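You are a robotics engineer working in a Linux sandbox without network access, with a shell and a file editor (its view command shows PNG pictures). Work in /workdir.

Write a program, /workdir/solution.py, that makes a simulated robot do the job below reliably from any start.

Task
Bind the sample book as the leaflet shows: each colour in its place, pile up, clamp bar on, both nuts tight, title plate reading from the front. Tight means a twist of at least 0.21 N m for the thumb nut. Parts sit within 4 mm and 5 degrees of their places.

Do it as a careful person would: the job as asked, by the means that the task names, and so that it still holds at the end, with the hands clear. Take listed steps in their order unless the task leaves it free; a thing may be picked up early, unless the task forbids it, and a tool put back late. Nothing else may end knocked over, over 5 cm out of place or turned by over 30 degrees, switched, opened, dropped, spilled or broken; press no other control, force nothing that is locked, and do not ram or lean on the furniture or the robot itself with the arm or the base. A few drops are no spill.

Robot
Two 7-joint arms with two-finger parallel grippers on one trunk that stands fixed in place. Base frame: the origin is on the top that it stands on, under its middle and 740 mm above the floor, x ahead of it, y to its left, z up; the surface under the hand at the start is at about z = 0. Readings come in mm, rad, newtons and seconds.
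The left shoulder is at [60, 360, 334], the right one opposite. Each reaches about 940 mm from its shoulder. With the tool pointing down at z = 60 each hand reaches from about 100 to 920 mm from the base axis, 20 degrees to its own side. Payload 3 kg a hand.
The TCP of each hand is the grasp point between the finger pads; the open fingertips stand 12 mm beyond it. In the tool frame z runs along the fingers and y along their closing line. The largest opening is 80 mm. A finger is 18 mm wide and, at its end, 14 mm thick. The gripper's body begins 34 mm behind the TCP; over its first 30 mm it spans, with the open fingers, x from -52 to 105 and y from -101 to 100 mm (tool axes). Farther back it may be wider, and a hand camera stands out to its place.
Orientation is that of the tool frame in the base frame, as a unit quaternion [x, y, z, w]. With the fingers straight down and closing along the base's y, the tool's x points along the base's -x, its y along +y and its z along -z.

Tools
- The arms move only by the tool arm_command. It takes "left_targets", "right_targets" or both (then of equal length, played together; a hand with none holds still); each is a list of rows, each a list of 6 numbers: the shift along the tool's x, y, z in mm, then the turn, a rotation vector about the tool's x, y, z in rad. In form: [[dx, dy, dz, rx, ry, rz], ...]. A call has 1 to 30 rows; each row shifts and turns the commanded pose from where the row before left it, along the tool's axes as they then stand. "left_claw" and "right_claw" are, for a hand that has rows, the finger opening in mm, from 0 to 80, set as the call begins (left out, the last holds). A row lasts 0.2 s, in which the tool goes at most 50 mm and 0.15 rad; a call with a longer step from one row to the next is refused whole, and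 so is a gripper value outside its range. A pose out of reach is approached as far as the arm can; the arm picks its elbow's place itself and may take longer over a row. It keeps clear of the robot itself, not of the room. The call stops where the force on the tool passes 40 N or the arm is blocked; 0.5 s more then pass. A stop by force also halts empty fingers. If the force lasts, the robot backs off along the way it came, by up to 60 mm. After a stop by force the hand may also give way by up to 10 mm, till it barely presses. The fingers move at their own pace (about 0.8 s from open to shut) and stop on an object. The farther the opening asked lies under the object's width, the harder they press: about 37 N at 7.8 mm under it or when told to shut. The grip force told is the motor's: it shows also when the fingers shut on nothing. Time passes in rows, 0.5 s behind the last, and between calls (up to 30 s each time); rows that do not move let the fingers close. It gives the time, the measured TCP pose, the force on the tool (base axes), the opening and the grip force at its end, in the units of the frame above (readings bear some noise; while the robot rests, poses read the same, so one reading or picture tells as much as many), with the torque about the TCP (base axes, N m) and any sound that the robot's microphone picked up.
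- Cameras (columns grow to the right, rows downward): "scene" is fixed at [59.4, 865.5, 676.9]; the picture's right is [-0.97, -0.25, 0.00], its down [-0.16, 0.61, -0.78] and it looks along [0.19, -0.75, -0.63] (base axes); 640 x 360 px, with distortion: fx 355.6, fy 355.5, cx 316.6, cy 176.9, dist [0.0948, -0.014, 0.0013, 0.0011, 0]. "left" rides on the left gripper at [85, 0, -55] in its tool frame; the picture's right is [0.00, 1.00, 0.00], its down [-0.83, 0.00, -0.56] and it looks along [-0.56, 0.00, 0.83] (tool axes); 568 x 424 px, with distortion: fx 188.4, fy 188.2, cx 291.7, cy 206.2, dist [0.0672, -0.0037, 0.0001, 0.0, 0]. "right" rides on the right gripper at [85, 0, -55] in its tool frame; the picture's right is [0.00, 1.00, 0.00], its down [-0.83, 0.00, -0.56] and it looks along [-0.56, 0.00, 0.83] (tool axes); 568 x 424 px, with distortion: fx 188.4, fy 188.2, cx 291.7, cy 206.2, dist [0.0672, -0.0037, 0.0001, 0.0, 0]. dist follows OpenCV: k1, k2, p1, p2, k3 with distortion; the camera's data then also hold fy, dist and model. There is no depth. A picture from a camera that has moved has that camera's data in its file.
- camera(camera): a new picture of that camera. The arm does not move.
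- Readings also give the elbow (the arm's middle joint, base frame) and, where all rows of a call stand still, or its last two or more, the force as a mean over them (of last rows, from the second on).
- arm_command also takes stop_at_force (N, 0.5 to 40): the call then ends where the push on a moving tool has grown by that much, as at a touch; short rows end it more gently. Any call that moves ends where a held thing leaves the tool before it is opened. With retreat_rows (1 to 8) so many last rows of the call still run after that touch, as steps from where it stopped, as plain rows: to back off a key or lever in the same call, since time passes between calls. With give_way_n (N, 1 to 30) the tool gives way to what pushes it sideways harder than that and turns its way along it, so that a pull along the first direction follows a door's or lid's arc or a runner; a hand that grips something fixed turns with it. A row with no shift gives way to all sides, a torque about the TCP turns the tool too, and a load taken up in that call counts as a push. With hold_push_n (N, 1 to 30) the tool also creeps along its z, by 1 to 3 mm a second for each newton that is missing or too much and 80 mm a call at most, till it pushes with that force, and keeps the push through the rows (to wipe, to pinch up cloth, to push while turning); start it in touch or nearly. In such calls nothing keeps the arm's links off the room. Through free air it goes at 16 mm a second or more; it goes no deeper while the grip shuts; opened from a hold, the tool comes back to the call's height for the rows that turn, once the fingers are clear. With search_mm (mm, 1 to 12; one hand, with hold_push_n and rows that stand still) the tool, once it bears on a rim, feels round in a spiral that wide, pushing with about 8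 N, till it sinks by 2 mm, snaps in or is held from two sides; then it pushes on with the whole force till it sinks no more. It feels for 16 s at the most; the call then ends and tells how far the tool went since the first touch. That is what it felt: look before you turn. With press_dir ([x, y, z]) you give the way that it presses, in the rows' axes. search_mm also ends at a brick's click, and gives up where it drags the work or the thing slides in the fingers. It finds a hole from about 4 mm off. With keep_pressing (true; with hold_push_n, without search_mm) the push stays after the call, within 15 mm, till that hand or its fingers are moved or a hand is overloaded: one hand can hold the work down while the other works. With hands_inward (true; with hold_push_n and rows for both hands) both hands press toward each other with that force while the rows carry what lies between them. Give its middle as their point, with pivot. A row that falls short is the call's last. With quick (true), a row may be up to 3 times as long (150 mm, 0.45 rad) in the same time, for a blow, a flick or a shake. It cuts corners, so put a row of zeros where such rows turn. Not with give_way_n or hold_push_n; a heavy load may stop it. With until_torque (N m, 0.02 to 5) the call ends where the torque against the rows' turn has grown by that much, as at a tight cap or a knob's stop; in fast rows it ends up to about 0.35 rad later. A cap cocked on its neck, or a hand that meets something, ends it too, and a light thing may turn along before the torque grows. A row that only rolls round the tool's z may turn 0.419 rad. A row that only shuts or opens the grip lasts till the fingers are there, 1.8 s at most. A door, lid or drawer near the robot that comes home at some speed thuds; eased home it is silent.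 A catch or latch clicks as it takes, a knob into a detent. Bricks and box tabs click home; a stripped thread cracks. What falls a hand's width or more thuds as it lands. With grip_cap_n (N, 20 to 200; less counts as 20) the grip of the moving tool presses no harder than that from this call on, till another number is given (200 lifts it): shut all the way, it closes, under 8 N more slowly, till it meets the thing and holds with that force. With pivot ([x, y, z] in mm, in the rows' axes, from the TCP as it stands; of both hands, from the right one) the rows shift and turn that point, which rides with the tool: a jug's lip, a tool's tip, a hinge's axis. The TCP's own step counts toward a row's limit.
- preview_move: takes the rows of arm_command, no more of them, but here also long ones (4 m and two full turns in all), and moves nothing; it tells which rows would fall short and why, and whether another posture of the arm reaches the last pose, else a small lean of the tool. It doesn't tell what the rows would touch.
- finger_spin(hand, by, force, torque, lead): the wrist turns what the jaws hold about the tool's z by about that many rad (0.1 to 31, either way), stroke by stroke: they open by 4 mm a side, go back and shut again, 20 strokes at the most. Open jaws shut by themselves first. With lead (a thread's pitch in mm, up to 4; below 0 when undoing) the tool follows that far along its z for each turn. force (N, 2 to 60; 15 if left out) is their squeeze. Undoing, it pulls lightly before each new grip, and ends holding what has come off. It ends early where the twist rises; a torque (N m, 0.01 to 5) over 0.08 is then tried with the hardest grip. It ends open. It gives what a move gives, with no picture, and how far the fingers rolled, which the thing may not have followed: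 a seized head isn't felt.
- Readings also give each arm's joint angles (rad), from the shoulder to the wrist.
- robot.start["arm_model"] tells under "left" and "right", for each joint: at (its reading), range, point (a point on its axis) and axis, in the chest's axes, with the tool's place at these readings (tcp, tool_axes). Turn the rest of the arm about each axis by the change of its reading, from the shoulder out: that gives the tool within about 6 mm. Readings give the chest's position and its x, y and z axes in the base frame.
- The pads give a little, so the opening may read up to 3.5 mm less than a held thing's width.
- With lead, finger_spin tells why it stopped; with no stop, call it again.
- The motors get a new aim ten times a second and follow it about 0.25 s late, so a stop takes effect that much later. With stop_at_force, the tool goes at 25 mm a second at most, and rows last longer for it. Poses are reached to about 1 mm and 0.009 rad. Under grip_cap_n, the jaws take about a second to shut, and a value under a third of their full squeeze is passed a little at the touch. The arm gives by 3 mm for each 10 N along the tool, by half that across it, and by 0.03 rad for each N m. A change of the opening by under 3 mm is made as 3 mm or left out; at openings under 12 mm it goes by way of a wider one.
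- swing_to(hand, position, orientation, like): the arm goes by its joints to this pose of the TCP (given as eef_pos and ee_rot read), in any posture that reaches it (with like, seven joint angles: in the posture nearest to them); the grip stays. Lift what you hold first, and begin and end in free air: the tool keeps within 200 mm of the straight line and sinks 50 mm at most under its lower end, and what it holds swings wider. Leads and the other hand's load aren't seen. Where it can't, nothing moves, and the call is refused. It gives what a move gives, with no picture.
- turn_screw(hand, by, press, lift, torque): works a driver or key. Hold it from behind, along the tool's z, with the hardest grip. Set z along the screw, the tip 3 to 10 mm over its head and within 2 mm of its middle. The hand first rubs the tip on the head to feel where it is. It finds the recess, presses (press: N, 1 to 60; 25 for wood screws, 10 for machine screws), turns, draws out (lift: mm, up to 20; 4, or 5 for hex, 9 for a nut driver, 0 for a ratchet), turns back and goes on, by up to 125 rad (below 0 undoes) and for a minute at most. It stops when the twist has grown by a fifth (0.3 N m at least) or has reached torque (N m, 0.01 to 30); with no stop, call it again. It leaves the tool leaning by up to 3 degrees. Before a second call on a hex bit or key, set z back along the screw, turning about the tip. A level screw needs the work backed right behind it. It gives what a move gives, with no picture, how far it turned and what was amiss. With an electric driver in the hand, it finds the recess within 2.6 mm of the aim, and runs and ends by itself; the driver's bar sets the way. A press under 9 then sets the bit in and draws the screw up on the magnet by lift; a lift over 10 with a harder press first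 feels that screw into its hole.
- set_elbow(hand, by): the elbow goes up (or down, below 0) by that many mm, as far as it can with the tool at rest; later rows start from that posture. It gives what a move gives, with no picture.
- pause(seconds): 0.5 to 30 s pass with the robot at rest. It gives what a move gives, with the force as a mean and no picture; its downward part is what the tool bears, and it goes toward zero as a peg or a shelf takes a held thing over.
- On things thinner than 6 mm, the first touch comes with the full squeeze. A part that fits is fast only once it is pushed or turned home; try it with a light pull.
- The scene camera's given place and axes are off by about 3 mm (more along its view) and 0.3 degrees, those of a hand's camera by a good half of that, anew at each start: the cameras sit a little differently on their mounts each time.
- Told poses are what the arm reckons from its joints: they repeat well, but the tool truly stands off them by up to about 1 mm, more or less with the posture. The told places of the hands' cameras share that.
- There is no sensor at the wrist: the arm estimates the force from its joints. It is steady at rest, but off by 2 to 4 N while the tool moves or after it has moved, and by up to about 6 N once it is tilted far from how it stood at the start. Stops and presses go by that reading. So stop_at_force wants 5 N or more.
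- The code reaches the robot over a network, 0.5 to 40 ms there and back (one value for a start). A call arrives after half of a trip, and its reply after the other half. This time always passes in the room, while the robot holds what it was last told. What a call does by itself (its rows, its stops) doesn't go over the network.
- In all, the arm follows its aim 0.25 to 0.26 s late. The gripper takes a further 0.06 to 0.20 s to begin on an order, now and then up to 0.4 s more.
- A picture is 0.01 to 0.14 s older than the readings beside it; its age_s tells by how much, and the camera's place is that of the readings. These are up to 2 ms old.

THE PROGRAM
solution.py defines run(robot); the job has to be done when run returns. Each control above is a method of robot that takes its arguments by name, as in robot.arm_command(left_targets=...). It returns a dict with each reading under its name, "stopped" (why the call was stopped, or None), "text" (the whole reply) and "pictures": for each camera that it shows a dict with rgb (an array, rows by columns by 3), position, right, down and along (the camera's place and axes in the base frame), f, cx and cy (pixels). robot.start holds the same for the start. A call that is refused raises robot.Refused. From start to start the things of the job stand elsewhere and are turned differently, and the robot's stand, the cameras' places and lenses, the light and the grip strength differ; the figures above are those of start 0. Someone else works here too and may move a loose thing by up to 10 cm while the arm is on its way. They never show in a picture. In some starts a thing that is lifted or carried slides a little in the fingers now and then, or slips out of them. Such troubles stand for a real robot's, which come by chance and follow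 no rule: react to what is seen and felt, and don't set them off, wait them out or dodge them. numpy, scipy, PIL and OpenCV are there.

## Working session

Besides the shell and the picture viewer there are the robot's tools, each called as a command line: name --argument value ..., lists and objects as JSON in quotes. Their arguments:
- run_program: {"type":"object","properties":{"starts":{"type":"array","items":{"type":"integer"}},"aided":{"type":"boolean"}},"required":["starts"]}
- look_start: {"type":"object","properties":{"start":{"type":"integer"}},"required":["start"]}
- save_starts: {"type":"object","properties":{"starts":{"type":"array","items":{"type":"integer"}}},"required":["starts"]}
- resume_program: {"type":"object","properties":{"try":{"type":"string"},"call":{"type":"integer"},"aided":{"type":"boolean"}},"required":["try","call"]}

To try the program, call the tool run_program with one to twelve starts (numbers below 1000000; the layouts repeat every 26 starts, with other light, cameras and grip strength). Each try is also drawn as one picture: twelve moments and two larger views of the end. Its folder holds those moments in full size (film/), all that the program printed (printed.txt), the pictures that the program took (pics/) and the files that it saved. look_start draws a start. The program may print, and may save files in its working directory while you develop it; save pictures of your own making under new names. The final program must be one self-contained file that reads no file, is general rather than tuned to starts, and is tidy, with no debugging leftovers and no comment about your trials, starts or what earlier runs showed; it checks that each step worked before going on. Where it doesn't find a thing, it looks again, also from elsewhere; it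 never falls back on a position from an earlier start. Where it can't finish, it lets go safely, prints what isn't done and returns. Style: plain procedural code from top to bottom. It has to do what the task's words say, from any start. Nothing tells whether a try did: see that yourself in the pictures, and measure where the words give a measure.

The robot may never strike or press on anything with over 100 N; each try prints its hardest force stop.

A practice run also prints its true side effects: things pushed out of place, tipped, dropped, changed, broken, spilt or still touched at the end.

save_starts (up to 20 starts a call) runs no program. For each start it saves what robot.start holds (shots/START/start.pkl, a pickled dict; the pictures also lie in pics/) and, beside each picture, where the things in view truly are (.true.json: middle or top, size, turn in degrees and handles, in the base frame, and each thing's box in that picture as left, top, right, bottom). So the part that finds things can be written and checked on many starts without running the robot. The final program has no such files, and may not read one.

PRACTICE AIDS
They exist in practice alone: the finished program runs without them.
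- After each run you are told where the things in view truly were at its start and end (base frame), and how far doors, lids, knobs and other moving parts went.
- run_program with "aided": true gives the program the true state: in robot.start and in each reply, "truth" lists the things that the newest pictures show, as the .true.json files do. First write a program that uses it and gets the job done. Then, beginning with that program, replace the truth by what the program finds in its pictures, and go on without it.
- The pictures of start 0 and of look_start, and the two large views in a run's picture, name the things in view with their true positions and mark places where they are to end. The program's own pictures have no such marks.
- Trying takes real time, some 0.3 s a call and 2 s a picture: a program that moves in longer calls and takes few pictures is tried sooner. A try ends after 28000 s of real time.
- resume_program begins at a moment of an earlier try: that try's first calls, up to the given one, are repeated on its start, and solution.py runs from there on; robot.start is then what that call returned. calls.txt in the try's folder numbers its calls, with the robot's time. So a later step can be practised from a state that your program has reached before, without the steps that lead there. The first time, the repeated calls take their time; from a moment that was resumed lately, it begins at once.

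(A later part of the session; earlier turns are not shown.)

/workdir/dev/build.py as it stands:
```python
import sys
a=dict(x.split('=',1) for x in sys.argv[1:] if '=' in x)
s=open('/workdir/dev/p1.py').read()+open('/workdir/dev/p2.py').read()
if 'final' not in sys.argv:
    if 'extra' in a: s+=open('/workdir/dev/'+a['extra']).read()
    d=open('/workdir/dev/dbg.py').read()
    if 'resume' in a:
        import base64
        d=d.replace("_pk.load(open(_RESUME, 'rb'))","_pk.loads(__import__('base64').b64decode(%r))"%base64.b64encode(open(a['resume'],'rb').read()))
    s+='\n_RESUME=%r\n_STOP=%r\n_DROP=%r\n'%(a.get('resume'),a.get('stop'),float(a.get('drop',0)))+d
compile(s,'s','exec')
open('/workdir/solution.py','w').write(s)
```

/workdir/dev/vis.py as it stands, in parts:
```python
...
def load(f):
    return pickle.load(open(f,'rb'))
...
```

run_program --starts '[152,153,154,155,156,157,158,159,160,161,162,163]'

```text
start 152: the program ran to its end; ended at 1222 s after 1017 calls; force stops 0; side effects: none; picture: runs/050_start152/film.png
truly, at the start (base frame, mm): grey swatch middle [371.0, -64.0, 5.0], turned -90.0 degrees; brown swatch middle [427.0, 247.0, 5.0], turned -87.0 degrees; red swatch middle [420.0, 353.0, 5.0], turned 69.0 degrees; blue swatch middle [378.0, -138.0, 5.0], turned -89.0 degrees; beige swatch middle [343.0, -359.0, 5.0], turned -109.0 degrees; orange swatch middle [484.0, 530.0, 5.0], turned 173.0 degrees; green swatch middle [210.0, -242.0, 5.0], turned 62.0 degrees; black swatch middle [151.0, 176.0, 5.0], turned -79.0 degrees; yellow swatch middle [106.0, 57.0, 5.0], turned -155.0 degrees; title plate middle [467.0, -384.0, 7.0], turned -60.0 degrees; thumb nut middle [272.0, -124.0, 8.0], turned -176.0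 degrees; leaflet middle [625.0, 69.0, 133.0], turned -90.0 degrees; sample board middle [340.0, 85.0, 39.0], turned -90.0 degrees
truly, at the end (base frame, mm): grey swatch middle [358.0, 127.0, 16.0], turned -90.0 degrees; brown swatch middle [359.0, 40.0, 16.0], turned -90.0 degrees; red swatch middle [369.0, 126.0, 24.0], turned -91.0 degrees; blue swatch middle [370.0, 40.0, 24.0], turned -90.0 degrees; beige swatch middle [381.0, 125.0, 33.0], turned -90.0 degrees; orange swatch middle [380.0, 40.0, 33.0], turned -90.0 degrees; green swatch middle [391.0, 125.0, 42.0], turned -90.0 degrees; purple swatch middle [392.0, 41.0, 42.0], turned -91.0 degrees; black swatch middle [403.0, 126.0, 51.0], turned -90.0 degrees; yellow swatch middle [402.0, 40.0, 51.0], turned -90.0 degrees; clamp bar middle [426.0, 83.0, 61.0], turned -90.0 degrees; thumb nut middle [427.0, 139.0, 73.0], turned 129.0 degrees; thumb nut middle [426.0, 25.0, 73.0], turned 108.0 degrees; pink tin middle [310.0, 898.0, 9.0], turned -90.0 degrees
The first nut took a twist of about 0.41 N m.
The second nut took a twist of about 0.32 N m.
The sample book is bound.

start 153: the program ran to its end; ended at 1229 s after 804 calls; force stops 0; side effects: none; picture: runs/050_start153/film.png
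truly, at the start (base frame, mm): grey swatch middle [412.0, -81.0, 5.0], turned -102.0 degrees; brown swatch middle [375.0, 249.0, 5.0], turned 101.0 degrees; red swatch middle [401.0, 357.0, 5.0], turned -78.0 degrees; blue swatch middle [546.0, -197.0, 5.0], turned -83.0 degrees; beige swatch middle [454.0, -427.0, 5.0], turned 57.0 degrees; orange swatch middle [644.0, 451.0, 5.0], turned -132.0 degrees; green swatch middle [213.0, -297.0, 5.0], turned 117.0 degrees; purple swatch middle [159.0, 449.0, 5.0], turned 10.0 degrees; black swatch middle [89.0, 138.0, 5.0], turned -160.0 degrees; yellow swatch middle [116.0, -48.0, 5.0], turned 100.0 degrees; clamp bar middle [370.0, 584.0, 5.0], turned -64.0 degrees; title plate middle [362.0, -334.0, 7.0], turned 5.0 degrees; thumb nut middle [284.0, 402.0, 8.0], turned -124.0 degrees; thumb nut middle [378.0, -250.0, 8.0], turned -126.0 degrees; leaflet middle [625.0, 76.0, 133.0], turned -90.0 degrees; sample board middle [340.0, 85.0, 39.0], turned -90.0 degrees
truly, at the end (base frame, mm): grey swatch middle [360.0, 132.0, 16.0], turned -90.0 degrees; brown swatch middle [361.0, 47.0, 16.0], turned -90.0 degrees; red swatch middle [371.0, 132.0, 24.0], turned -90.0 degrees; blue swatch middle [372.0, 46.0, 24.0], turned -90.0 degrees; beige swatch middle [382.0, 132.0, 33.0], turned -90.0 degrees; orange swatch middle [383.0, 46.0, 33.0], turned -90.0 degrees; green swatch middle [393.0, 132.0, 42.0], turned -90.0 degrees; purple swatch middle [394.0, 47.0, 42.0], turned -90.0 degrees; black swatch middle [404.0, 133.0, 51.0], turned -90.0 degrees; yellow swatch middle [405.0, 47.0, 51.0], turned -89.0 degrees; clamp bar middle [429.0, 89.0, 61.0], turned 90.0 degrees; title plate middle [254.0, 89.0, 18.0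], turned -90.0 degrees; thumb nut middle [429.0, 147.0, 73.0], turned -174.0 degrees; thumb nut middle [429.0, 33.0, 73.0], turned -176.0 degrees; green packet middle [220.0, 898.0, 9.0], turned -93.0 degrees; pink tin middle [310.0, 898.0, 9.0], turned -90.0 degrees
The first nut took a twist of about 0.45 N m.
The second nut took a twist of about 0.38 N m.
The sample book is bound.

start 154: the program ran to its end; ended at 1146 s after 732 calls; force stops 0; side effects: none; picture: runs/050_start154/film.png
truly, at the start (base frame, mm): grey swatch middle [430.0, -66.0, 5.0], turned -91.0 degrees; brown swatch middle [433.0, 229.0, 5.0], turned -92.0 degrees; red swatch middle [536.0, 362.0, 5.0], turned 88.0 degrees; blue swatch middle [444.0, -174.0, 5.0], turned -102.0 degrees; beige swatch middle [595.0, -332.0, 5.0], turned -4.0 degrees; orange swatch middle [406.0, 449.0, 5.0], turned -98.0 degrees; purple swatch middle [193.0, 329.0, 5.0], turned -103.0 degrees; black swatch middle [303.0, 247.0, 5.0], turned -5.0 degrees; yellow swatch middle [164.0, -32.0, 5.0], turned 82.0 degrees; clamp bar middle [242.0, 539.0, 5.0], turned -20.0 degrees; title plate middle [254.0, -373.0, 7.0], turned -31.0 degrees; thumb nut middle [303.0, 415.0, 8.0], turned 148.0 degrees; thumb nut middle [390.0, -283.0, 8.0], turned -156.0 degrees; leaflet middle [629.0, 85.0, 133.0], turned -90.0 degrees; sample board middle [340.0, 85.0, 39.0], turned -90.0 degrees
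truly, at the end (base frame, mm): grey swatch middle [362.0, 130.0, 16.0], turned -90.0 degrees; brown swatch middle [361.0, 44.0, 16.0], turned -90.0 degrees; red swatch middle [373.0, 130.0, 24.0], turned -90.0 degrees; blue swatch middle [372.0, 43.0, 24.0], turned -90.0 degrees; beige swatch middle [384.0, 130.0, 33.0], turned -91.0 degrees; orange swatch middle [384.0, 44.0, 33.0], turned -90.0 degrees; green swatch middle [396.0, 130.0, 42.0], turned -91.0 degrees; purple swatch middle [394.0, 44.0, 42.0], turned -91.0 degrees; black swatch middle [405.0, 129.0, 51.0], turned -91.0 degrees; yellow swatch middle [405.0, 43.0, 51.0], turned -91.0 degrees; clamp bar middle [430.0, 86.0, 61.0], turned -91.0 degrees; title plate middle [255.0, 88.0, 18.0], turned -90.0 degrees; thumb nut middle [429.0, 29.0, 73.0], turned 90.0 degrees; thumb nut middle [430.0, 143.0, 73.0], turned 149.0 degrees
The first nut took a twist of about 0.49 N m.
The second nut took a twist of about 0.41 N m.
The sample book is bound.

start 155: the program ran to its end; ended at 1517 s after 968 calls; force stops 0; side effects: none; picture: runs/050_start155/film.png
truly, at the start (base frame, mm): grey swatch middle [413.0, 27.0, 5.0], turned -80.0 degrees; brown swatch middle [401.0, 407.0, 5.0], turned -87.0 degrees; red swatch middle [618.0, 482.0, 5.0], turned -71.0 degrees; blue swatch middle [463.0, -129.0, 5.0], turned 81.0 degrees; beige swatch middle [561.0, -245.0, 5.0], turned 79.0 degrees; orange swatch middle [441.0, 601.0, 5.0], turned 98.0 degrees; green swatch middle [155.0, -86.0, 5.0], turned -67.0 degrees; purple swatch middle [148.0, 479.0, 5.0], turned 16.0 degrees; black swatch middle [195.0, 353.0, 5.0], turned -78.0 degrees; yellow swatch middle [103.0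, 94.0, 5.0], turned 137.0 degrees; clamp bar middle [451.0, 708.0, 5.0], turned -165.0 degrees; title plate middle [290.0, -208.0, 7.0], turned -58.0 degrees; thumb nut middle [287.0, 585.0, 8.0], turned 150.0 degrees; thumb nut middle [338.0, -77.0, 8.0], turned 70.0 degrees; leaflet middle [629.0, 185.0, 133.0], turned -90.0 degrees; sample board middle [340.0, 185.0, 39.0], turned -90.0 degrees
truly, at the end (base frame, mm): grey swatch middle [359.0, 227.0, 16.0], turned -91.0 degrees; brown swatch middle [358.0, 142.0, 16.0], turned -91.0 degrees; red swatch middle [370.0, 227.0, 24.0], turned -91.0 degrees; blue swatch middle [369.0, 142.0, 24.0], turned -91.0 degrees; beige swatch middle [381.0, 227.0, 33.0], turned -91.0 degrees; orange swatch middle [380.0, 142.0, 33.0], turned -91.0 degrees; green swatch middle [392.0, 227.0, 42.0], turned -91.0 degrees; purple swatch middle [392.0, 141.0, 42.0], turned -91.0 degrees; black swatch middle [403.0, 227.0, 51.0], turned -91.0 degrees; yellow swatch middle [403.0, 142.0, 51.0], turned -91.0 degrees; clamp bar middle [426.0, 184.0, 61.0], turned 89.0 degrees; title plate middle [253.0, 186.0, 18.0], turned -91.0 degrees; thumb nut middle [428.0, 241.0, 73.0], turned 81.0 degrees; thumb nut middle [426.0, 127.0, 73.0], turned -7.0 degrees; green packet middle [220.0, 998.0, 9.0], turned -93.0 degrees; pink tin middle [310.0, 998.0, 9.0], turned -90.0 degrees
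The first nut took a twist of about 0.34 N m.
The second nut took a twist of about 0.32 N m.
The sample book is bound.

start 156: the program ran to its end; ended at 1109 s after 734 calls; force stops 0; side effects: none; picture: runs/050_start156/film.png
truly, at the start (base frame, mm): grey swatch middle [432.0, -229.0, 5.0], turned 3.0 degrees; brown swatch middle [429.0, 148.0, 5.0], turned -90.0 degrees; red swatch middle [396.0, 499.0, 5.0], turned -98.0 degrees; blue swatch middle [340.0, -309.0, 5.0], turned -175.0 degrees; beige swatch middle [554.0, -339.0, 5.0], turned -152.0 degrees; orange swatch middle [467.0, 328.0, 5.0], turned -89.0 degrees; green swatch middle [148.0, -101.0, 5.0], turned -80.0 degrees; purple swatch middle [109.0, 46.0, 5.0], turned -36.0 degrees; black swatch middle [440.0, 241.0, 5.0], turned -71.0 degrees; yellow swatch middle [221.0, -203.0, 5.0], turned -34.0 degrees; clamp bar middle [348.0, 398.0, 5.0], turned -6.0 degrees; title plate middle [365.0, -505.0, 7.0], turned 125.0 degrees; thumb nut middle [304.0, 232.0, 8.0], turned 94.0 degrees; thumb nut middle [225.0, -293.0, 8.0], turned 59.0 degrees; leaflet middle [629.0, -15.0, 133.0], turned -90.0 degrees; sample board middle [340.0, -15.0, 39.0], turned -90.0 degrees
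truly, at the end (base frame, mm): grey swatch middle [357.0, 29.0, 16.0], turned -89.0 degrees; brown swatch middle [357.0, -58.0, 16.0], turned -89.0 degrees; red swatch middle [367.0, 29.0, 24.0], turned -89.0 degrees; blue swatch middle [369.0, -56.0, 24.0], turned -90.0 degrees; beige swatch middle [378.0, 29.0, 33.0], turned -90.0 degrees; orange swatch middle [380.0, -57.0, 33.0], turned -90.0 degrees; green swatch middle [389.0, 30.0, 42.0], turned -90.0 degrees; purple swatch middle [390.0, -56.0, 42.0], turned -90.0 degrees; black swatch middle [400.0, 30.0, 51.0], turned -89.0 degrees; yellow swatch middle [401.0, -56.0, 51.0], turned -90.0 degrees; clamp bar middle [425.0, -14.0, 61.0], turned -89.0 degrees; title plate middle [251.0, -14.0, 18.0], turned -90.0 degrees; thumb nut middle [425.0, -71.0, 73.0], turned -12.0 degrees; thumb nut middle [425.0, 43.0, 73.0], turned 169.0 degrees
truly, parts that move: kit box inner wall turns from 90 (shut) to 0 (open) degrees: -0 at the start, -0 to -0 on the way, -0 at the end
The first nut took a twist of about 0.39 N m.
The second nut took a twist of about 0.45 N m.
The sample book is bound.

start 157: the program ran to its end; ended at 1243 s after 795 calls; force stops 0; side effects: none; picture: runs/050_start157/film.png
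truly, at the start (base frame, mm): grey swatch middle [436.0, -66.0, 5.0], turned -88.0 degrees; brown swatch middle [395.0, 247.0, 5.0], turned -85.0 degrees; red swatch middle [423.0, 333.0, 5.0], turned -94.0 degrees; blue swatch middle [391.0, -211.0, 5.0], turned -86.0 degrees; beige swatch middle [557.0, -241.0, 5.0], turned 16.0 degrees; orange swatch middle [591.0, 460.0, 5.0], turned -47.0 degrees; green swatch middle [274.0, -78.0, 5.0], turned -112.0 degrees; purple swatch middle [179.0, 238.0, 5.0], turned -6.0 degrees; black swatch middle [137.0, 121.0, 5.0], turned 17.0 degrees; yellow swatch middle [150.0, -157.0, 5.0], turned 118.0 degrees; clamp bar middle [385.0, 560.0, 5.0], turned -89.0 degrees; title plate middle [398.0, -356.0, 7.0], turned -50.0 degrees; thumb nut middle [311.0, 373.0, 8.0], turned 156.0 degrees; thumb nut middle [307.0, -309.0, 8.0], turned 15.0 degrees; leaflet middle [629.0, 85.0, 133.0], turned -90.0 degrees; sample board middle [340.0, 85.0, 39.0], turned -90.0 degrees
truly, at the end (base frame, mm): grey swatch middle [359.0, 129.0, 16.0], turned -90.0 degrees; brown swatch middle [359.0, 45.0, 16.0], turned -90.0 degrees; red swatch middle [370.0, 129.0, 24.0], turned -90.0 degrees; blue swatch middle [370.0, 45.0, 24.0], turned -90.0 degrees; beige swatch middle [381.0, 130.0, 33.0], turned -90.0 degrees; orange swatch middle [382.0, 44.0, 33.0], turned -90.0 degrees; green swatch middle [392.0, 130.0, 42.0], turned -90.0 degrees; purple swatch middle [392.0, 44.0, 42.0], turned -90.0 degrees; black swatch middle [403.0, 129.0, 51.0], turned -90.0 degrees; yellow swatch middle [403.0, 45.0, 51.0], turned -90.0 degrees; clamp bar middle [427.0, 87.0, 61.0], turned 90.0 degrees; title plate middle [253.0, 88.0, 18.0],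 turned -91.0 degrees; thumb nut middle [428.0, 144.0, 73.0], turned 47.0 degrees; thumb nut middle [427.0, 30.0, 73.0], turned 59.0 degrees; green packet middle [220.0, 898.0, 9.0], turned -93.0 degrees; pink tin middle [310.0, 898.0, 9.0], turned -90.0 degrees
truly, parts that move: kit box inner wall turns from 90 (shut) to 0 (open) degrees: -0 at the start, -0 to -0 on the way, -0 at the end
The first nut took a twist of about 0.32 N m.
The second nut took a twist of about 0.34 N m.
The sample book is bound.

start 158: the program ran to its end; ended at 1209 s after 782 calls; force stops 0; side effects: none; picture: runs/050_start158/film.png
truly, at the start (base frame, mm): grey swatch middle [415.0, 18.0, 5.0], turned -97.0 degrees; brown swatch middle [419.0, 344.0, 5.0], turned -85.0 degrees; red swatch middle [425.0, 447.0, 5.0], turned -70.0 degrees; blue swatch middle [397.0, -72.0, 5.0], turned -86.0 degrees; beige swatch middle [566.0, -93.0, 5.0], turned -93.0 degrees; orange swatch middle [444.0, 574.0, 5.0], turned -138.0 degrees; green swatch middle [306.0, -169.0, 5.0], turned 126.0 degrees; purple swatch middle [201.0, 450.0, 5.0], turned 85.0 degrees; clamp bar middle [298.0, 702.0, 5.0], turned 170.0 degrees; title plate middle [319.0, -273.0, 7.0], turned 172.0 degrees; thumb nut middle [198.0, 551.0, 8.0], turned -95.0 degrees; thumb nut middle [292.0, -51.0, 8.0], turned -77.0 degrees; leaflet middle [623.0, 175.0, 133.0], turned -90.0 degrees; sample board middle [340.0, 185.0, 39.0], turned -90.0 degrees
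truly, at the end (base frame, mm): grey swatch middle [362.0, 226.0, 16.0], turned -91.0 degrees; brown swatch middle [359.0, 140.0, 16.0], turned -90.0 degrees; red swatch middle [371.0, 226.0, 24.0], turned -91.0 degrees; blue swatch middle [371.0, 140.0, 24.0], turned -90.0 degrees; beige swatch middle [383.0, 226.0, 33.0], turned -91.0 degrees; orange swatch middle [381.0, 140.0, 33.0], turned -90.0 degrees; green swatch middle [393.0, 226.0, 42.0], turned -91.0 degrees; purple swatch middle [392.0, 140.0, 42.0], turned -91.0 degrees; black swatch middle [404.0, 226.0, 51.0], turned -91.0 degrees; yellow swatch middle [404.0, 140.0, 51.0], turned -90.0 degrees; clamp bar middle [428.0, 183.0, 61.0], turned 89.0 degrees; title plate middle [254.0, 185.0, 18.0], turned -91.0 degrees; thumb nut middle [428.0, 126.0, 73.0], turned 141.0 degrees; thumb nut middle [429.0, 240.0, 73.0], turned -174.0 degrees
The first nut took a twist of about 0.44 N m.
The second nut took a twist of about 0.37 N m.
The sample book is bound.

start 159: the program ran to its end; ended at 1106 s after 741 calls; force stops 0; side effects: none; picture: runs/050_start159/film.png
truly, at the start (base frame, mm): grey swatch middle [432.0, -171.0, 5.0], turned -82.0 degrees; brown swatch middle [417.0, 129.0, 5.0], turned -90.0 degrees; red swatch middle [427.0, 224.0, 5.0], turned -70.0 degrees; blue swatch middle [429.0, -356.0, 5.0], turned 4.0 degrees; beige swatch middle [202.0, -447.0, 5.0], turned -116.0 degrees; orange swatch middle [420.0, 414.0, 5.0], turned 31.0 degrees; black swatch middle [272.0, 143.0, 5.0], turned -53.0 degrees; yellow swatch middle [250.0, -211.0, 5.0], turned 93.0 degrees; clamp bar middle [270.0, 419.0, 5.0], turned -140.0 degrees; title plate middle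 [372.0, -464.0, 7.0], turned 176.0 degrees; thumb nut middle [243.0, 307.0, 8.0], turned 144.0 degrees; thumb nut middle [286.0, -304.0, 8.0], turned 116.0 degrees; leaflet middle [629.0, -15.0, 133.0], turned -90.0 degrees; sample board middle [340.0, -15.0, 39.0], turned -90.0 degrees
truly, at the end (base frame, mm): grey swatch middle [359.0, 29.0, 16.0], turned -90.0 degrees; brown swatch middle [360.0, -57.0, 16.0], turned -90.0 degrees; red swatch middle [371.0, 30.0, 24.0], turned -90.0 degrees; blue swatch middle [371.0, -56.0, 24.0], turned -90.0 degrees; beige swatch middle [382.0, 29.0, 33.0], turned -90.0 degrees; orange swatch middle [383.0, -56.0, 33.0], turned -90.0 degrees; green swatch middle [393.0, 30.0, 42.0], turned -90.0 degrees; purple swatch middle [392.0, -57.0, 42.0], turned -90.0 degrees; black swatch middle [404.0, 29.0, 51.0], turned -90.0 degrees; yellow swatch middle [403.0, -57.0, 51.0], turned -90.0 degrees; clamp bar middle [428.0, -13.0, 61.0], turned 90.0 degrees; title plate middle [254.0, -14.0, 18.0], turned -90.0 degrees; thumb nut middle [428.0, 43.0, 73.0], turned -40.0 degrees; thumb nut middle [428.0, -71.0, 73.0], turned 157.0 degrees; green packet middle [220.0, 798.0, 9.0], turned -93.0 degrees; pink tin middle [310.0, 798.0, 9.0], turned -90.0 degrees
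truly, parts that move: kit box inner wall turns from 90 (shut) to 0 (open) degrees: -0 at the start, -0 to -0 on the way, -0 at the end; kit box wall top turns from 90 (shut) to 0 (open) degrees: -0 at the start, -0 to -0 on the way, -0 at the end
The first nut took a twist of about 0.38 N m.
The second nut took a twist of about 0.40 N m.
The sample book is bound.

start 160: the program ran to its end; ended at 1257 s after 830 calls; force stops 0; side effects: none; picture: runs/050_start160/film.png
truly, at the start (base frame, mm): grey swatch middle [370.0, -178.0, 5.0], turned -82.0 degrees; brown swatch middle [415.0, 146.0, 5.0], turned -87.0 degrees; red swatch middle [510.0, 256.0, 5.0], turned -91.0 degrees; blue swatch middle [426.0, -272.0, 5.0], turned -89.0 degrees; beige swatch middle [259.0, -493.0, 5.0], turned -79.0 degrees; orange swatch middle [481.0, 391.0, 5.0], turned -167.0 degrees; green swatch middle [47.0, -184.0, 5.0], turned 69.0 degrees; purple swatch middle [368.0, 391.0, 5.0], turned -164.0 degrees; black swatch middle [163.0, 164.0, 5.0], turned 28.0 degrees; yellow swatch middle [472.0, -417.0, 5.0], turned 20.0 degrees; title plate middle [432.0, -535.0, 7.0], turned -121.0 degrees; thumb nut middle [233.0, 281.0, 8.0], turned 97.0 degrees; thumb nut middle [280.0, -270.0, 8.0], turned -21.0 degrees; leaflet middle [629.0, -15.0, 133.0], turned -90.0 degrees; sample board middle [340.0, -15.0, 39.0], turned -90.0 degrees
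truly, at the end (base frame, mm): grey swatch middle [362.0, 29.0, 16.0], turned -91.0 degrees; brown swatch middle [359.0, -57.0, 16.0], turned -91.0 degrees; red swatch middle [372.0, 28.0, 24.0], turned -92.0 degrees; blue swatch middle [370.0, -58.0, 24.0], turned -92.0 degrees; beige swatch middle [383.0, 28.0, 33.0], turned -92.0 degrees; orange swatch middle [381.0, -58.0, 33.0], turned -92.0 degrees; green swatch middle [394.0, 28.0, 42.0], turned -92.0 degrees; purple swatch middle [392.0, -58.0, 42.0], turned -92.0 degrees; black swatch middle [405.0, 28.0, 51.0], turned -92.0 degrees; yellow swatch middle [403.0, -58.0, 51.0], turned -92.0 degrees; clamp bar middle [428.0, -16.0, 61.0], turned 88.0 degrees; title plate middle [254.0, -11.0, 18.0], turned -92.0 degrees; thumb nut middle [430.0, 40.0, 73.0], turned -55.0 degrees; thumb nut middle [427.0, -74.0, 73.0], turned 15.0 degrees; green packet middle [220.0, 798.0, 9.0], turned -93.0 degrees; pink tin middle [310.0, 798.0, 9.0], turned -90.0 degrees
truly, parts that move: kit box inner wall turns from 90 (shut) to 0 (open) degrees: -0 at the start, -0 to -0 on the way, -0 at the end
The first nut took a twist of about 0.38 N m.
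The second nut took a twist of about 0.31 N m.
The sample book is bound.

start 161: the program ran to its end; ended at 1276 s after 883 calls; force stops 0; side effects: none; picture: runs/050_start161/film.png
truly, at the start (base frame, mm): grey swatch middle [381.0, -119.0, 5.0], turned -81.0 degrees; brown swatch middle [403.0, 205.0, 5.0], turned -95.0 degrees; red swatch middle [459.0, 302.0, 5.0], turned -86.0 degrees; blue swatch middle [339.0, -225.0, 5.0], turned -75.0 degrees; beige swatch middle [592.0, -255.0, 5.0], turned -107.0 degrees; orange swatch middle [376.0, 419.0, 5.0], turned -127.0 degrees; green swatch middle [214.0, -121.0, 5.0], turned -93.0 degrees; purple swatch middle [257.0, 375.0, 5.0], turned -166.0 degrees; black swatch middle [133.0, 184.0, 5.0], turned -158.0 degrees; yellow swatch middle [134.0, 14.0, 5.0], turned -46.0 degrees; clamp bar middle [380.0, 560.0, 5.0], turned -10.0 degrees; title plate middle [262.0, -374.0, 7.0], turned 179.0 degrees; thumb nut middle [337.0, 281.0, 8.0], turned 83.0 degrees; thumb nut middle [213.0, -283.0, 8.0], turned -163.0 degrees; leaflet middle [626.0, 33.0, 133.0], turned -90.0 degrees; sample board middle [340.0, 35.0, 39.0], turned -90.0 degrees
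truly, at the end (base frame, mm): grey swatch middle [362.0, 77.0, 16.0], turned -90.0 degrees; brown swatch middle [361.0, -9.0, 16.0], turned -90.0 degrees; red swatch middle [372.0, 77.0, 24.0], turned -90.0 degrees; blue swatch middle [371.0, -8.0, 24.0], turned -90.0 degrees; beige swatch middle [383.0, 77.0, 33.0], turned -90.0 degrees; orange swatch middle [384.0, -9.0, 33.0], turned -89.0 degrees; green swatch middle [394.0, 76.0, 42.0], turned -90.0 degrees; purple swatch middle [395.0, -8.0, 42.0], turned -90.0 degrees; black swatch middle [405.0, 78.0, 51.0], turned -90.0 degrees; yellow swatch middle [405.0, -9.0, 51.0], turned -90.0 degrees; clamp bar middle [429.0, 35.0, 61.0], turned -90.0 degrees; title plate middle [255.0, 35.0, 18.0], turned -90.0 degrees; thumb nut middle [429.0, -23.0, 73.0], turned -20.0 degrees; thumb nut middle [430.0, 91.0, 73.0], turned -109.0 degrees; green packet middle [220.0, 848.0, 9.0], turned -93.0 degrees; pink tin middle [310.0, 848.0, 9.0], turned -90.0 degrees
The first nut took a twist of about 0.30 N m.
The second nut took a twist of about 0.51 N m.
The sample book is bound.

start 162: the program ran to its end; ended at 1257 s after 871 calls; force stops 0; side effects: none; picture: runs/050_start162/film.png
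truly, at the start (base frame, mm): grey swatch middle [431.0, -79.0, 5.0], turned -86.0 degrees; brown swatch middle [398.0, 240.0, 5.0], turned -92.0 degrees; red swatch middle [450.0, 366.0, 5.0], turned -109.0 degrees; blue swatch middle [387.0, -176.0, 5.0], turned -105.0 degrees; beige swatch middle [610.0, -245.0, 5.0], turned -71.0 degrees; orange swatch middle [624.0, 476.0, 5.0], turned -105.0 degrees; purple swatch middle [135.0, 234.0, 5.0], turned -176.0 degrees; yellow swatch middle [237.0, -91.0, 5.0], turned -15.0 degrees; clamp bar middle [342.0, 514.0, 5.0], turned -1.0 degrees; title plate middle [352.0, -404.0, 7.0], turned -78.0 degrees; thumb nut middle [337.0, 415.0, 8.0], turned 148.0 degrees; thumb nut middle [361.0, -279.0, 8.0], turned 18.0 degrees; leaflet middle [629.0, 85.0, 133.0], turned -90.0 degrees; sample board middle [340.0, 85.0, 39.0], turned -90.0 degrees
truly, at the end (base frame, mm): grey swatch middle [360.0, 129.0, 16.0], turned -90.0 degrees; brown swatch middle [360.0, 42.0, 16.0], turned -90.0 degrees; red swatch middle [372.0, 127.0, 24.0], turned -90.0 degrees; blue swatch middle [371.0, 43.0, 25.0], turned -90.0 degrees; beige swatch middle [382.0, 127.0, 33.0], turned -90.0 degrees; orange swatch middle [382.0, 42.0, 33.0], turned -90.0 degrees; green swatch middle [394.0, 127.0, 42.0], turned -90.0 degrees; purple swatch middle [394.0, 43.0, 42.0], turned -90.0 degrees; black swatch middle [404.0, 128.0, 51.0], turned -90.0 degrees; yellow swatch middle [404.0, 42.0, 51.0], turned -90.0 degrees; clamp bar middle [429.0, 85.0, 61.0], turned -90.0 degrees; title plate middle [254.0, 85.0, 18.0], turned -90.0 degrees; thumb nut middle [429.0, 28.0, 73.0], turned 99.0 degrees
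The first nut took a twist of about 0.46 N m.
The second nut took a twist of about 0.38 N m.
The sample book is bound.

start 163: the program ran to its end; ended at 1198 s after 772 calls; force stops 0; side effects: none; picture: runs/050_start163/film.png
truly, at the start (base frame, mm): grey swatch middle [385.0, -210.0, 5.0], turned -106.0 degrees; brown swatch middle [416.0, 141.0, 5.0], turned -79.0 degrees; red swatch middle [470.0, 278.0, 5.0], turned -115.0 degrees; blue swatch middle [392.0, -322.0, 5.0], turned -83.0 degrees; beige swatch middle [627.0, -410.0, 5.0], turned -87.0 degrees; orange swatch middle [371.0, 503.0, 5.0], turned 104.0 degrees; green swatch middle [186.0, -223.0, 5.0], turned 123.0 degrees; purple swatch middle [92.0, 160.0, 5.0], turned 25.0 degrees; black swatch middle [135.0, 14.0, 5.0], turned 18.0 degrees; yellow swatch middle [171.0, -99.0, 5.0], turned -179.0 degrees; clamp bar middle [335.0, 427.0, 5.0], turned 0.0 degrees; title plate middle [404.0, -530.0, 7.0], turned -2.0 degrees; thumb nut middle [353.0, 343.0, 8.0], turned 85.0 degrees; thumb nut middle [307.0, -440.0, 8.0], turned -108.0 degrees; leaflet middle [629.0, -15.0, 133.0], turned -90.0 degrees; sample board middle [340.0, -15.0, 39.0], turned -90.0 degrees
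truly, at the end (base frame, mm): grey swatch middle [355.0, 27.0, 16.0], turned -91.0 degrees; brown swatch middle [353.0, -59.0, 16.0], turned -91.0 degrees; red swatch middle [366.0, 28.0, 24.0], turned -91.0 degrees; blue swatch middle [364.0, -59.0, 24.0], turned -91.0 degrees; beige swatch middle [377.0, 27.0, 33.0], turned -91.0 degrees; orange swatch middle [375.0, -59.0, 33.0], turned -91.0 degrees; green swatch middle [388.0, 27.0, 42.0], turned -91.0 degrees; purple swatch middle [386.0, -58.0, 42.0], turned -91.0 degrees; black swatch middle [398.0, 26.0, 51.0], turned -91.0 degrees; yellow swatch middle [398.0, -59.0, 51.0], turned -91.0 degrees; clamp bar middle [422.0, -17.0, 61.0], turned -91.0 degrees; title plate middle [248.0, -14.0, 18.0], turned -91.0 degrees; thumb nut middle [421.0, -74.0, 73.0], turned -15.0 degrees; thumb nut middle [423.0, 40.0, 73.0], turned -157.0 degrees; green packet middle [220.0, 798.0, 9.0], turned -93.0 degrees; pink tin middle [310.0, 798.0, 9.0], turned -90.0 degrees
The first nut took a twist of about 0.43 N m.
The second nut took a twist of about 0.26 N m.
The sample book is bound.
```

```bash
cd /workdir; python3 - <<'E'
import cv2,glob,numpy as np,re
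ims=[]
for k in range(152,164):
    fs=sorted(glob.glob('runs/050_start%d/pics/*.png'%k),key=lambda f:int(re.findall(r'/(\d+)_',f)[-1]))
    im=cv2.imread(fs[-1]); cv2.putText(im,str(k),(5,25),0,0.9,(0,0,255),2); ims.append(im)
cv2.imwrite('dev/a.png',np.vstack([np.hstack(ims[i:i+4]) for i in range(0,12,4)]))
E
ls runs/050_start152/pics | tail -4; cat runs/050_start152/pics/$(ls runs/050_start152/pics | grep json | tail -1); for k in $(seq 152 163); do echo $k $(awk '{print $4}' runs/050_start$k/calls.txt | sort | uniq -c | tr '\n' ' '); done; ls runs/050_start152
```

```text
872_right.json
872_right.png
885_right.json
885_right.png
{"position": [233.0, 83.8, 167.4], "right": [0.0047, 1.0, 0.0055], "down": [0.8287, -0.0069, 0.5597], "along": [0.5597, 0.0019, -0.8287], "f": 188.4, "cx": 291.7, "cy": 206.2, "fy": 188.2, "dist": [0.0672, -0.0037, 0.0001, 0.0, 0], "model": "radial", "age_s": 0.048}152 613 arm_command 66 camera 338 preview_move
153 634 arm_command 63 camera 106 preview_move 1 set_elbow
154 586 arm_command 64 camera 78 preview_move 2 set_elbow 2 swing_to
155 693 arm_command 78 camera 188 preview_move 5 set_elbow 4 swing_to
156 601 arm_command 60 camera 72 preview_move 1 set_elbow
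157 648 arm_command 66 camera 81 preview_move
158 626 arm_command 72 camera 82 preview_move 1 set_elbow 1 swing_to
159 546 arm_command 61 camera 133 preview_move 1 set_elbow
160 692 arm_command 62 camera 75 preview_move 1 set_elbow
161 630 arm_command 67 camera 185 preview_move 1 set_elbow
162 731 arm_command 64 camera 76 preview_move
163 614 arm_command 68 camera 88 preview_move 2 set_elbow
calls.txt
film
film.png
pics
printed.txt
solution.py
```

View /workdir/dev/a.png

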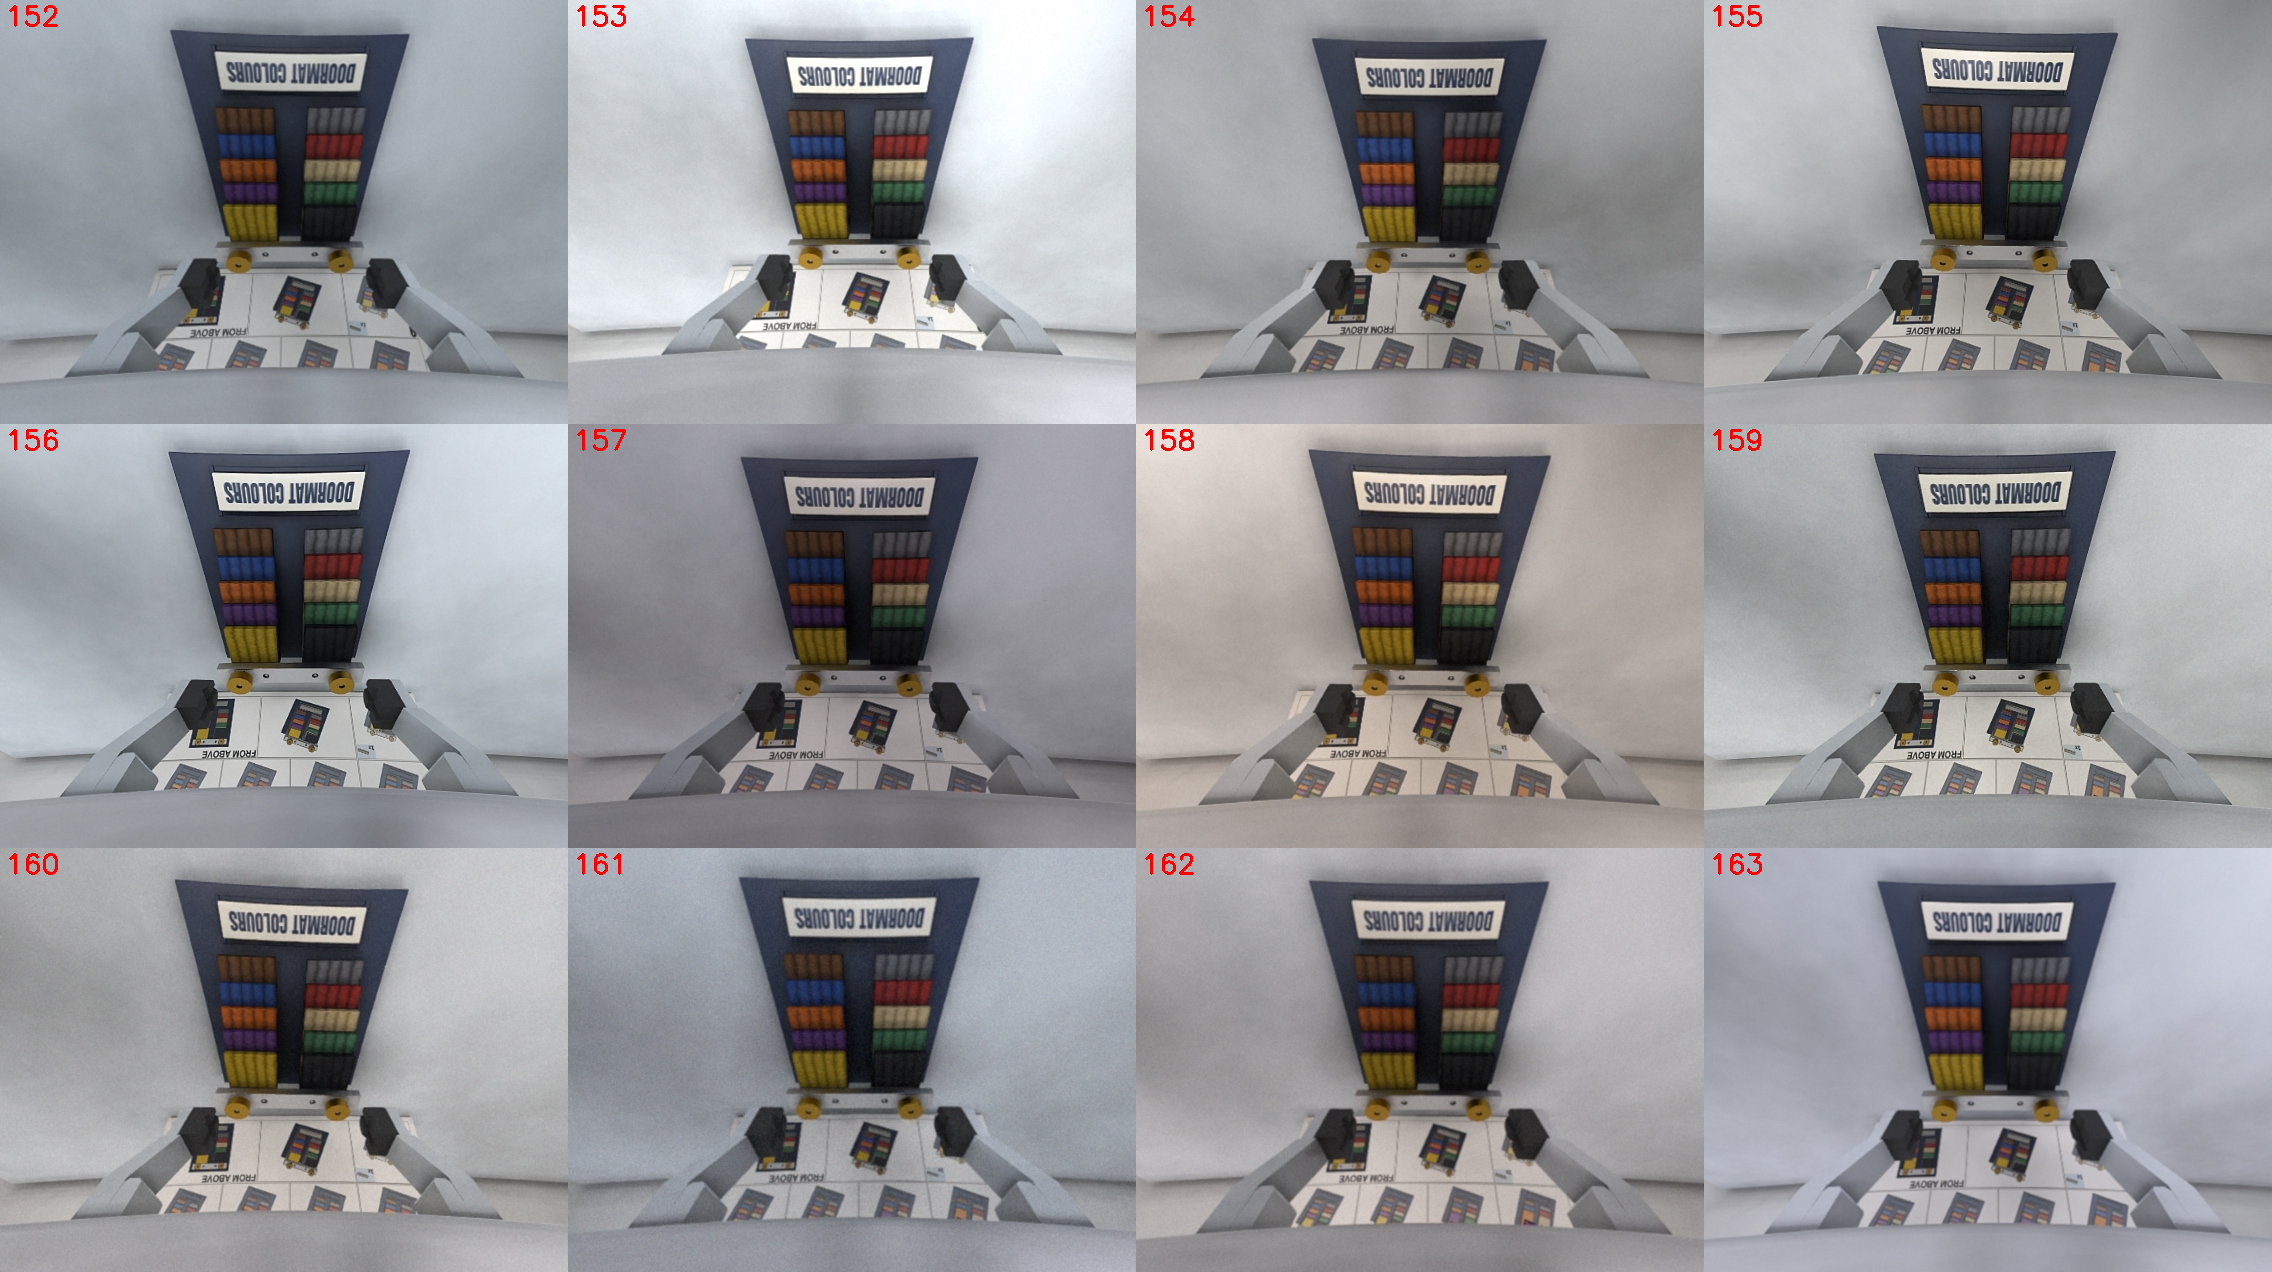

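```bash
cd /workdir; cat > dev/pattern.py <<'E'
import sys,glob,json,re,numpy as np
for d in sorted(glob.glob('/workdir/runs/%s_start*'%sys.argv[1])):
    fs=sorted(glob.glob(d+'/pics/*.json'),key=lambda f:int(re.findall(r'/(\d+)_',f)[-1]))
    out=[]; F=[]
    for f in fs:
        if 'true' in f or 'scene' in f: continue
        n=int(re.findall(r'/(\d+)_',f)[-1])
        if n==0: continue
        j=json.load(open(f)); a=np.array(j['along']); dn=np.array(j['down']); p=np.array(j['position'])
        z=0.83*a-0.56*dn; x=-0.56*a-0.83*dn; z/=np.linalg.norm(z); x/=np.linalg.norm(x)
        tcp=p-85*x+55*z; lean=np.degrees(np.arctan2(x[2],-z[2]))
        c='s' if tcp[2]>315 else 'F' if abs(lean-15)<2 and tcp[2]>180 else 'c' if abs(tcp[2]-190)<4 and abs(lean)<2 else 'S' if abs(tcp[2]-165)<4 and abs(lean)<2 or abs(tcp[2]-260)<4 else 'L' if tcp[2]>104 else 't'
        out.append(c)
        if c=='F': F.append(n)
    print(d[-3:],''.join(out),F)
E
python3 dev/pattern.py 050; python3 dev/build.py extra=x10.py; tail -2 runs/050_start163/calls.txt
```

```text
152 sssssssssscccccctLStLStLStLStLStLStLStLtStLStttLStLStLStLStttLStLS []
153 sssssssssscccccctLStLStLStLStLStLStttLStLStLStLStLStLSStttLStLS []
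154 sssssssssscccccctLStLStLStLStLStLSStLStLStFLLStLSStLStttLStLStLS [336]
155 sssssssssscccccctLStLStLStttFFLFLLSSSSFLLStLStFttLStLSStLStFtLStLStLStLStLStLS [203, 207, 214, 261, 348, 446]
156 sssssssssscccccctLStLStLStLStLStLStLStLStLStLStLStLStLStFtLS [757]
157 sssssssssscccccctttLStLStLStFtFtLStLStLStLStLStLStLStLStLStLStFtLS [195, 215, 816]
158 sssssssssscccccctLStttttLStLStLStLStLStttLStLStLStttLStLStttFtttLStLStLS [482]
159 ssssssssssccccccttLStLStLStLStttLStLStLStLStLStLStLStLStLStLS []
160 sssssssssscccccctLStLStLStLStLStFtFtLStLStLStLStLStLStLStLStLS [238, 257]
161 sssssssssscccccctLStLStLStLStLStttLSSStLStLStLStLSStttLStLStttLStLS []
162 sssssssssscccccctLStLStLStttLStLStFtLStLStLStLStLStLStttLStLStLS [258]
163 sssssssssscccccctFtLStLStLStLStLStLStLStLStFtLStttLStLStLStLtLStttLS [94, 352]
771 1193.0 s preview_move
772 1198.4 s arm_command
```

```bash
cd /workdir; cat > dev/sheet2.py <<'E'
import sys,glob,re,cv2,numpy as np
ims=[]
for a in sys.argv[2:]:
    k,lo,hi=map(int,a.split(':'))
    fs=sorted(glob.glob('/workdir/runs/%s_start%d/pics/*.png'%(sys.argv[1],k)),key=lambda f:int(re.findall(r'/(\d+)_',f)[-1]))
    ns=[int(re.findall(r'/(\d+)_',f)[-1]) for f in fs]
    sel=[i for i,n in enumerate(ns) if lo<=n<=hi]
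    if lo==hi: sel=[sel[0]-1]+sel
    for i in sel:
        im=cv2.resize(cv2.imread(fs[i])[:380],(454,304)); cv2.putText(im,'%d/%d'%(k,ns[i]),(5,25),0,0.8,(0,0,255),2); ims.append(im)
ims+=[np.zeros_like(ims[0])]*(-len(ims)%4)
cv2.imwrite('/workdir/dev/a.png',np.vstack([np.hstack(ims[i:i+4]) for i in range(0,len(ims),4)]))
E
python3 dev/sheet2.py 050 155:150:320; cp dev/a.png dev/b.png; python3 dev/sheet2.py 050 154:336:336 155:348:348 155:446:446 156:757:757 157:195:195 157:215:215 157:816:816 158:482:482 160:238:238 160:257:257 162:258:258 163:94:94 163:352:352
```

```text
(no output)
```

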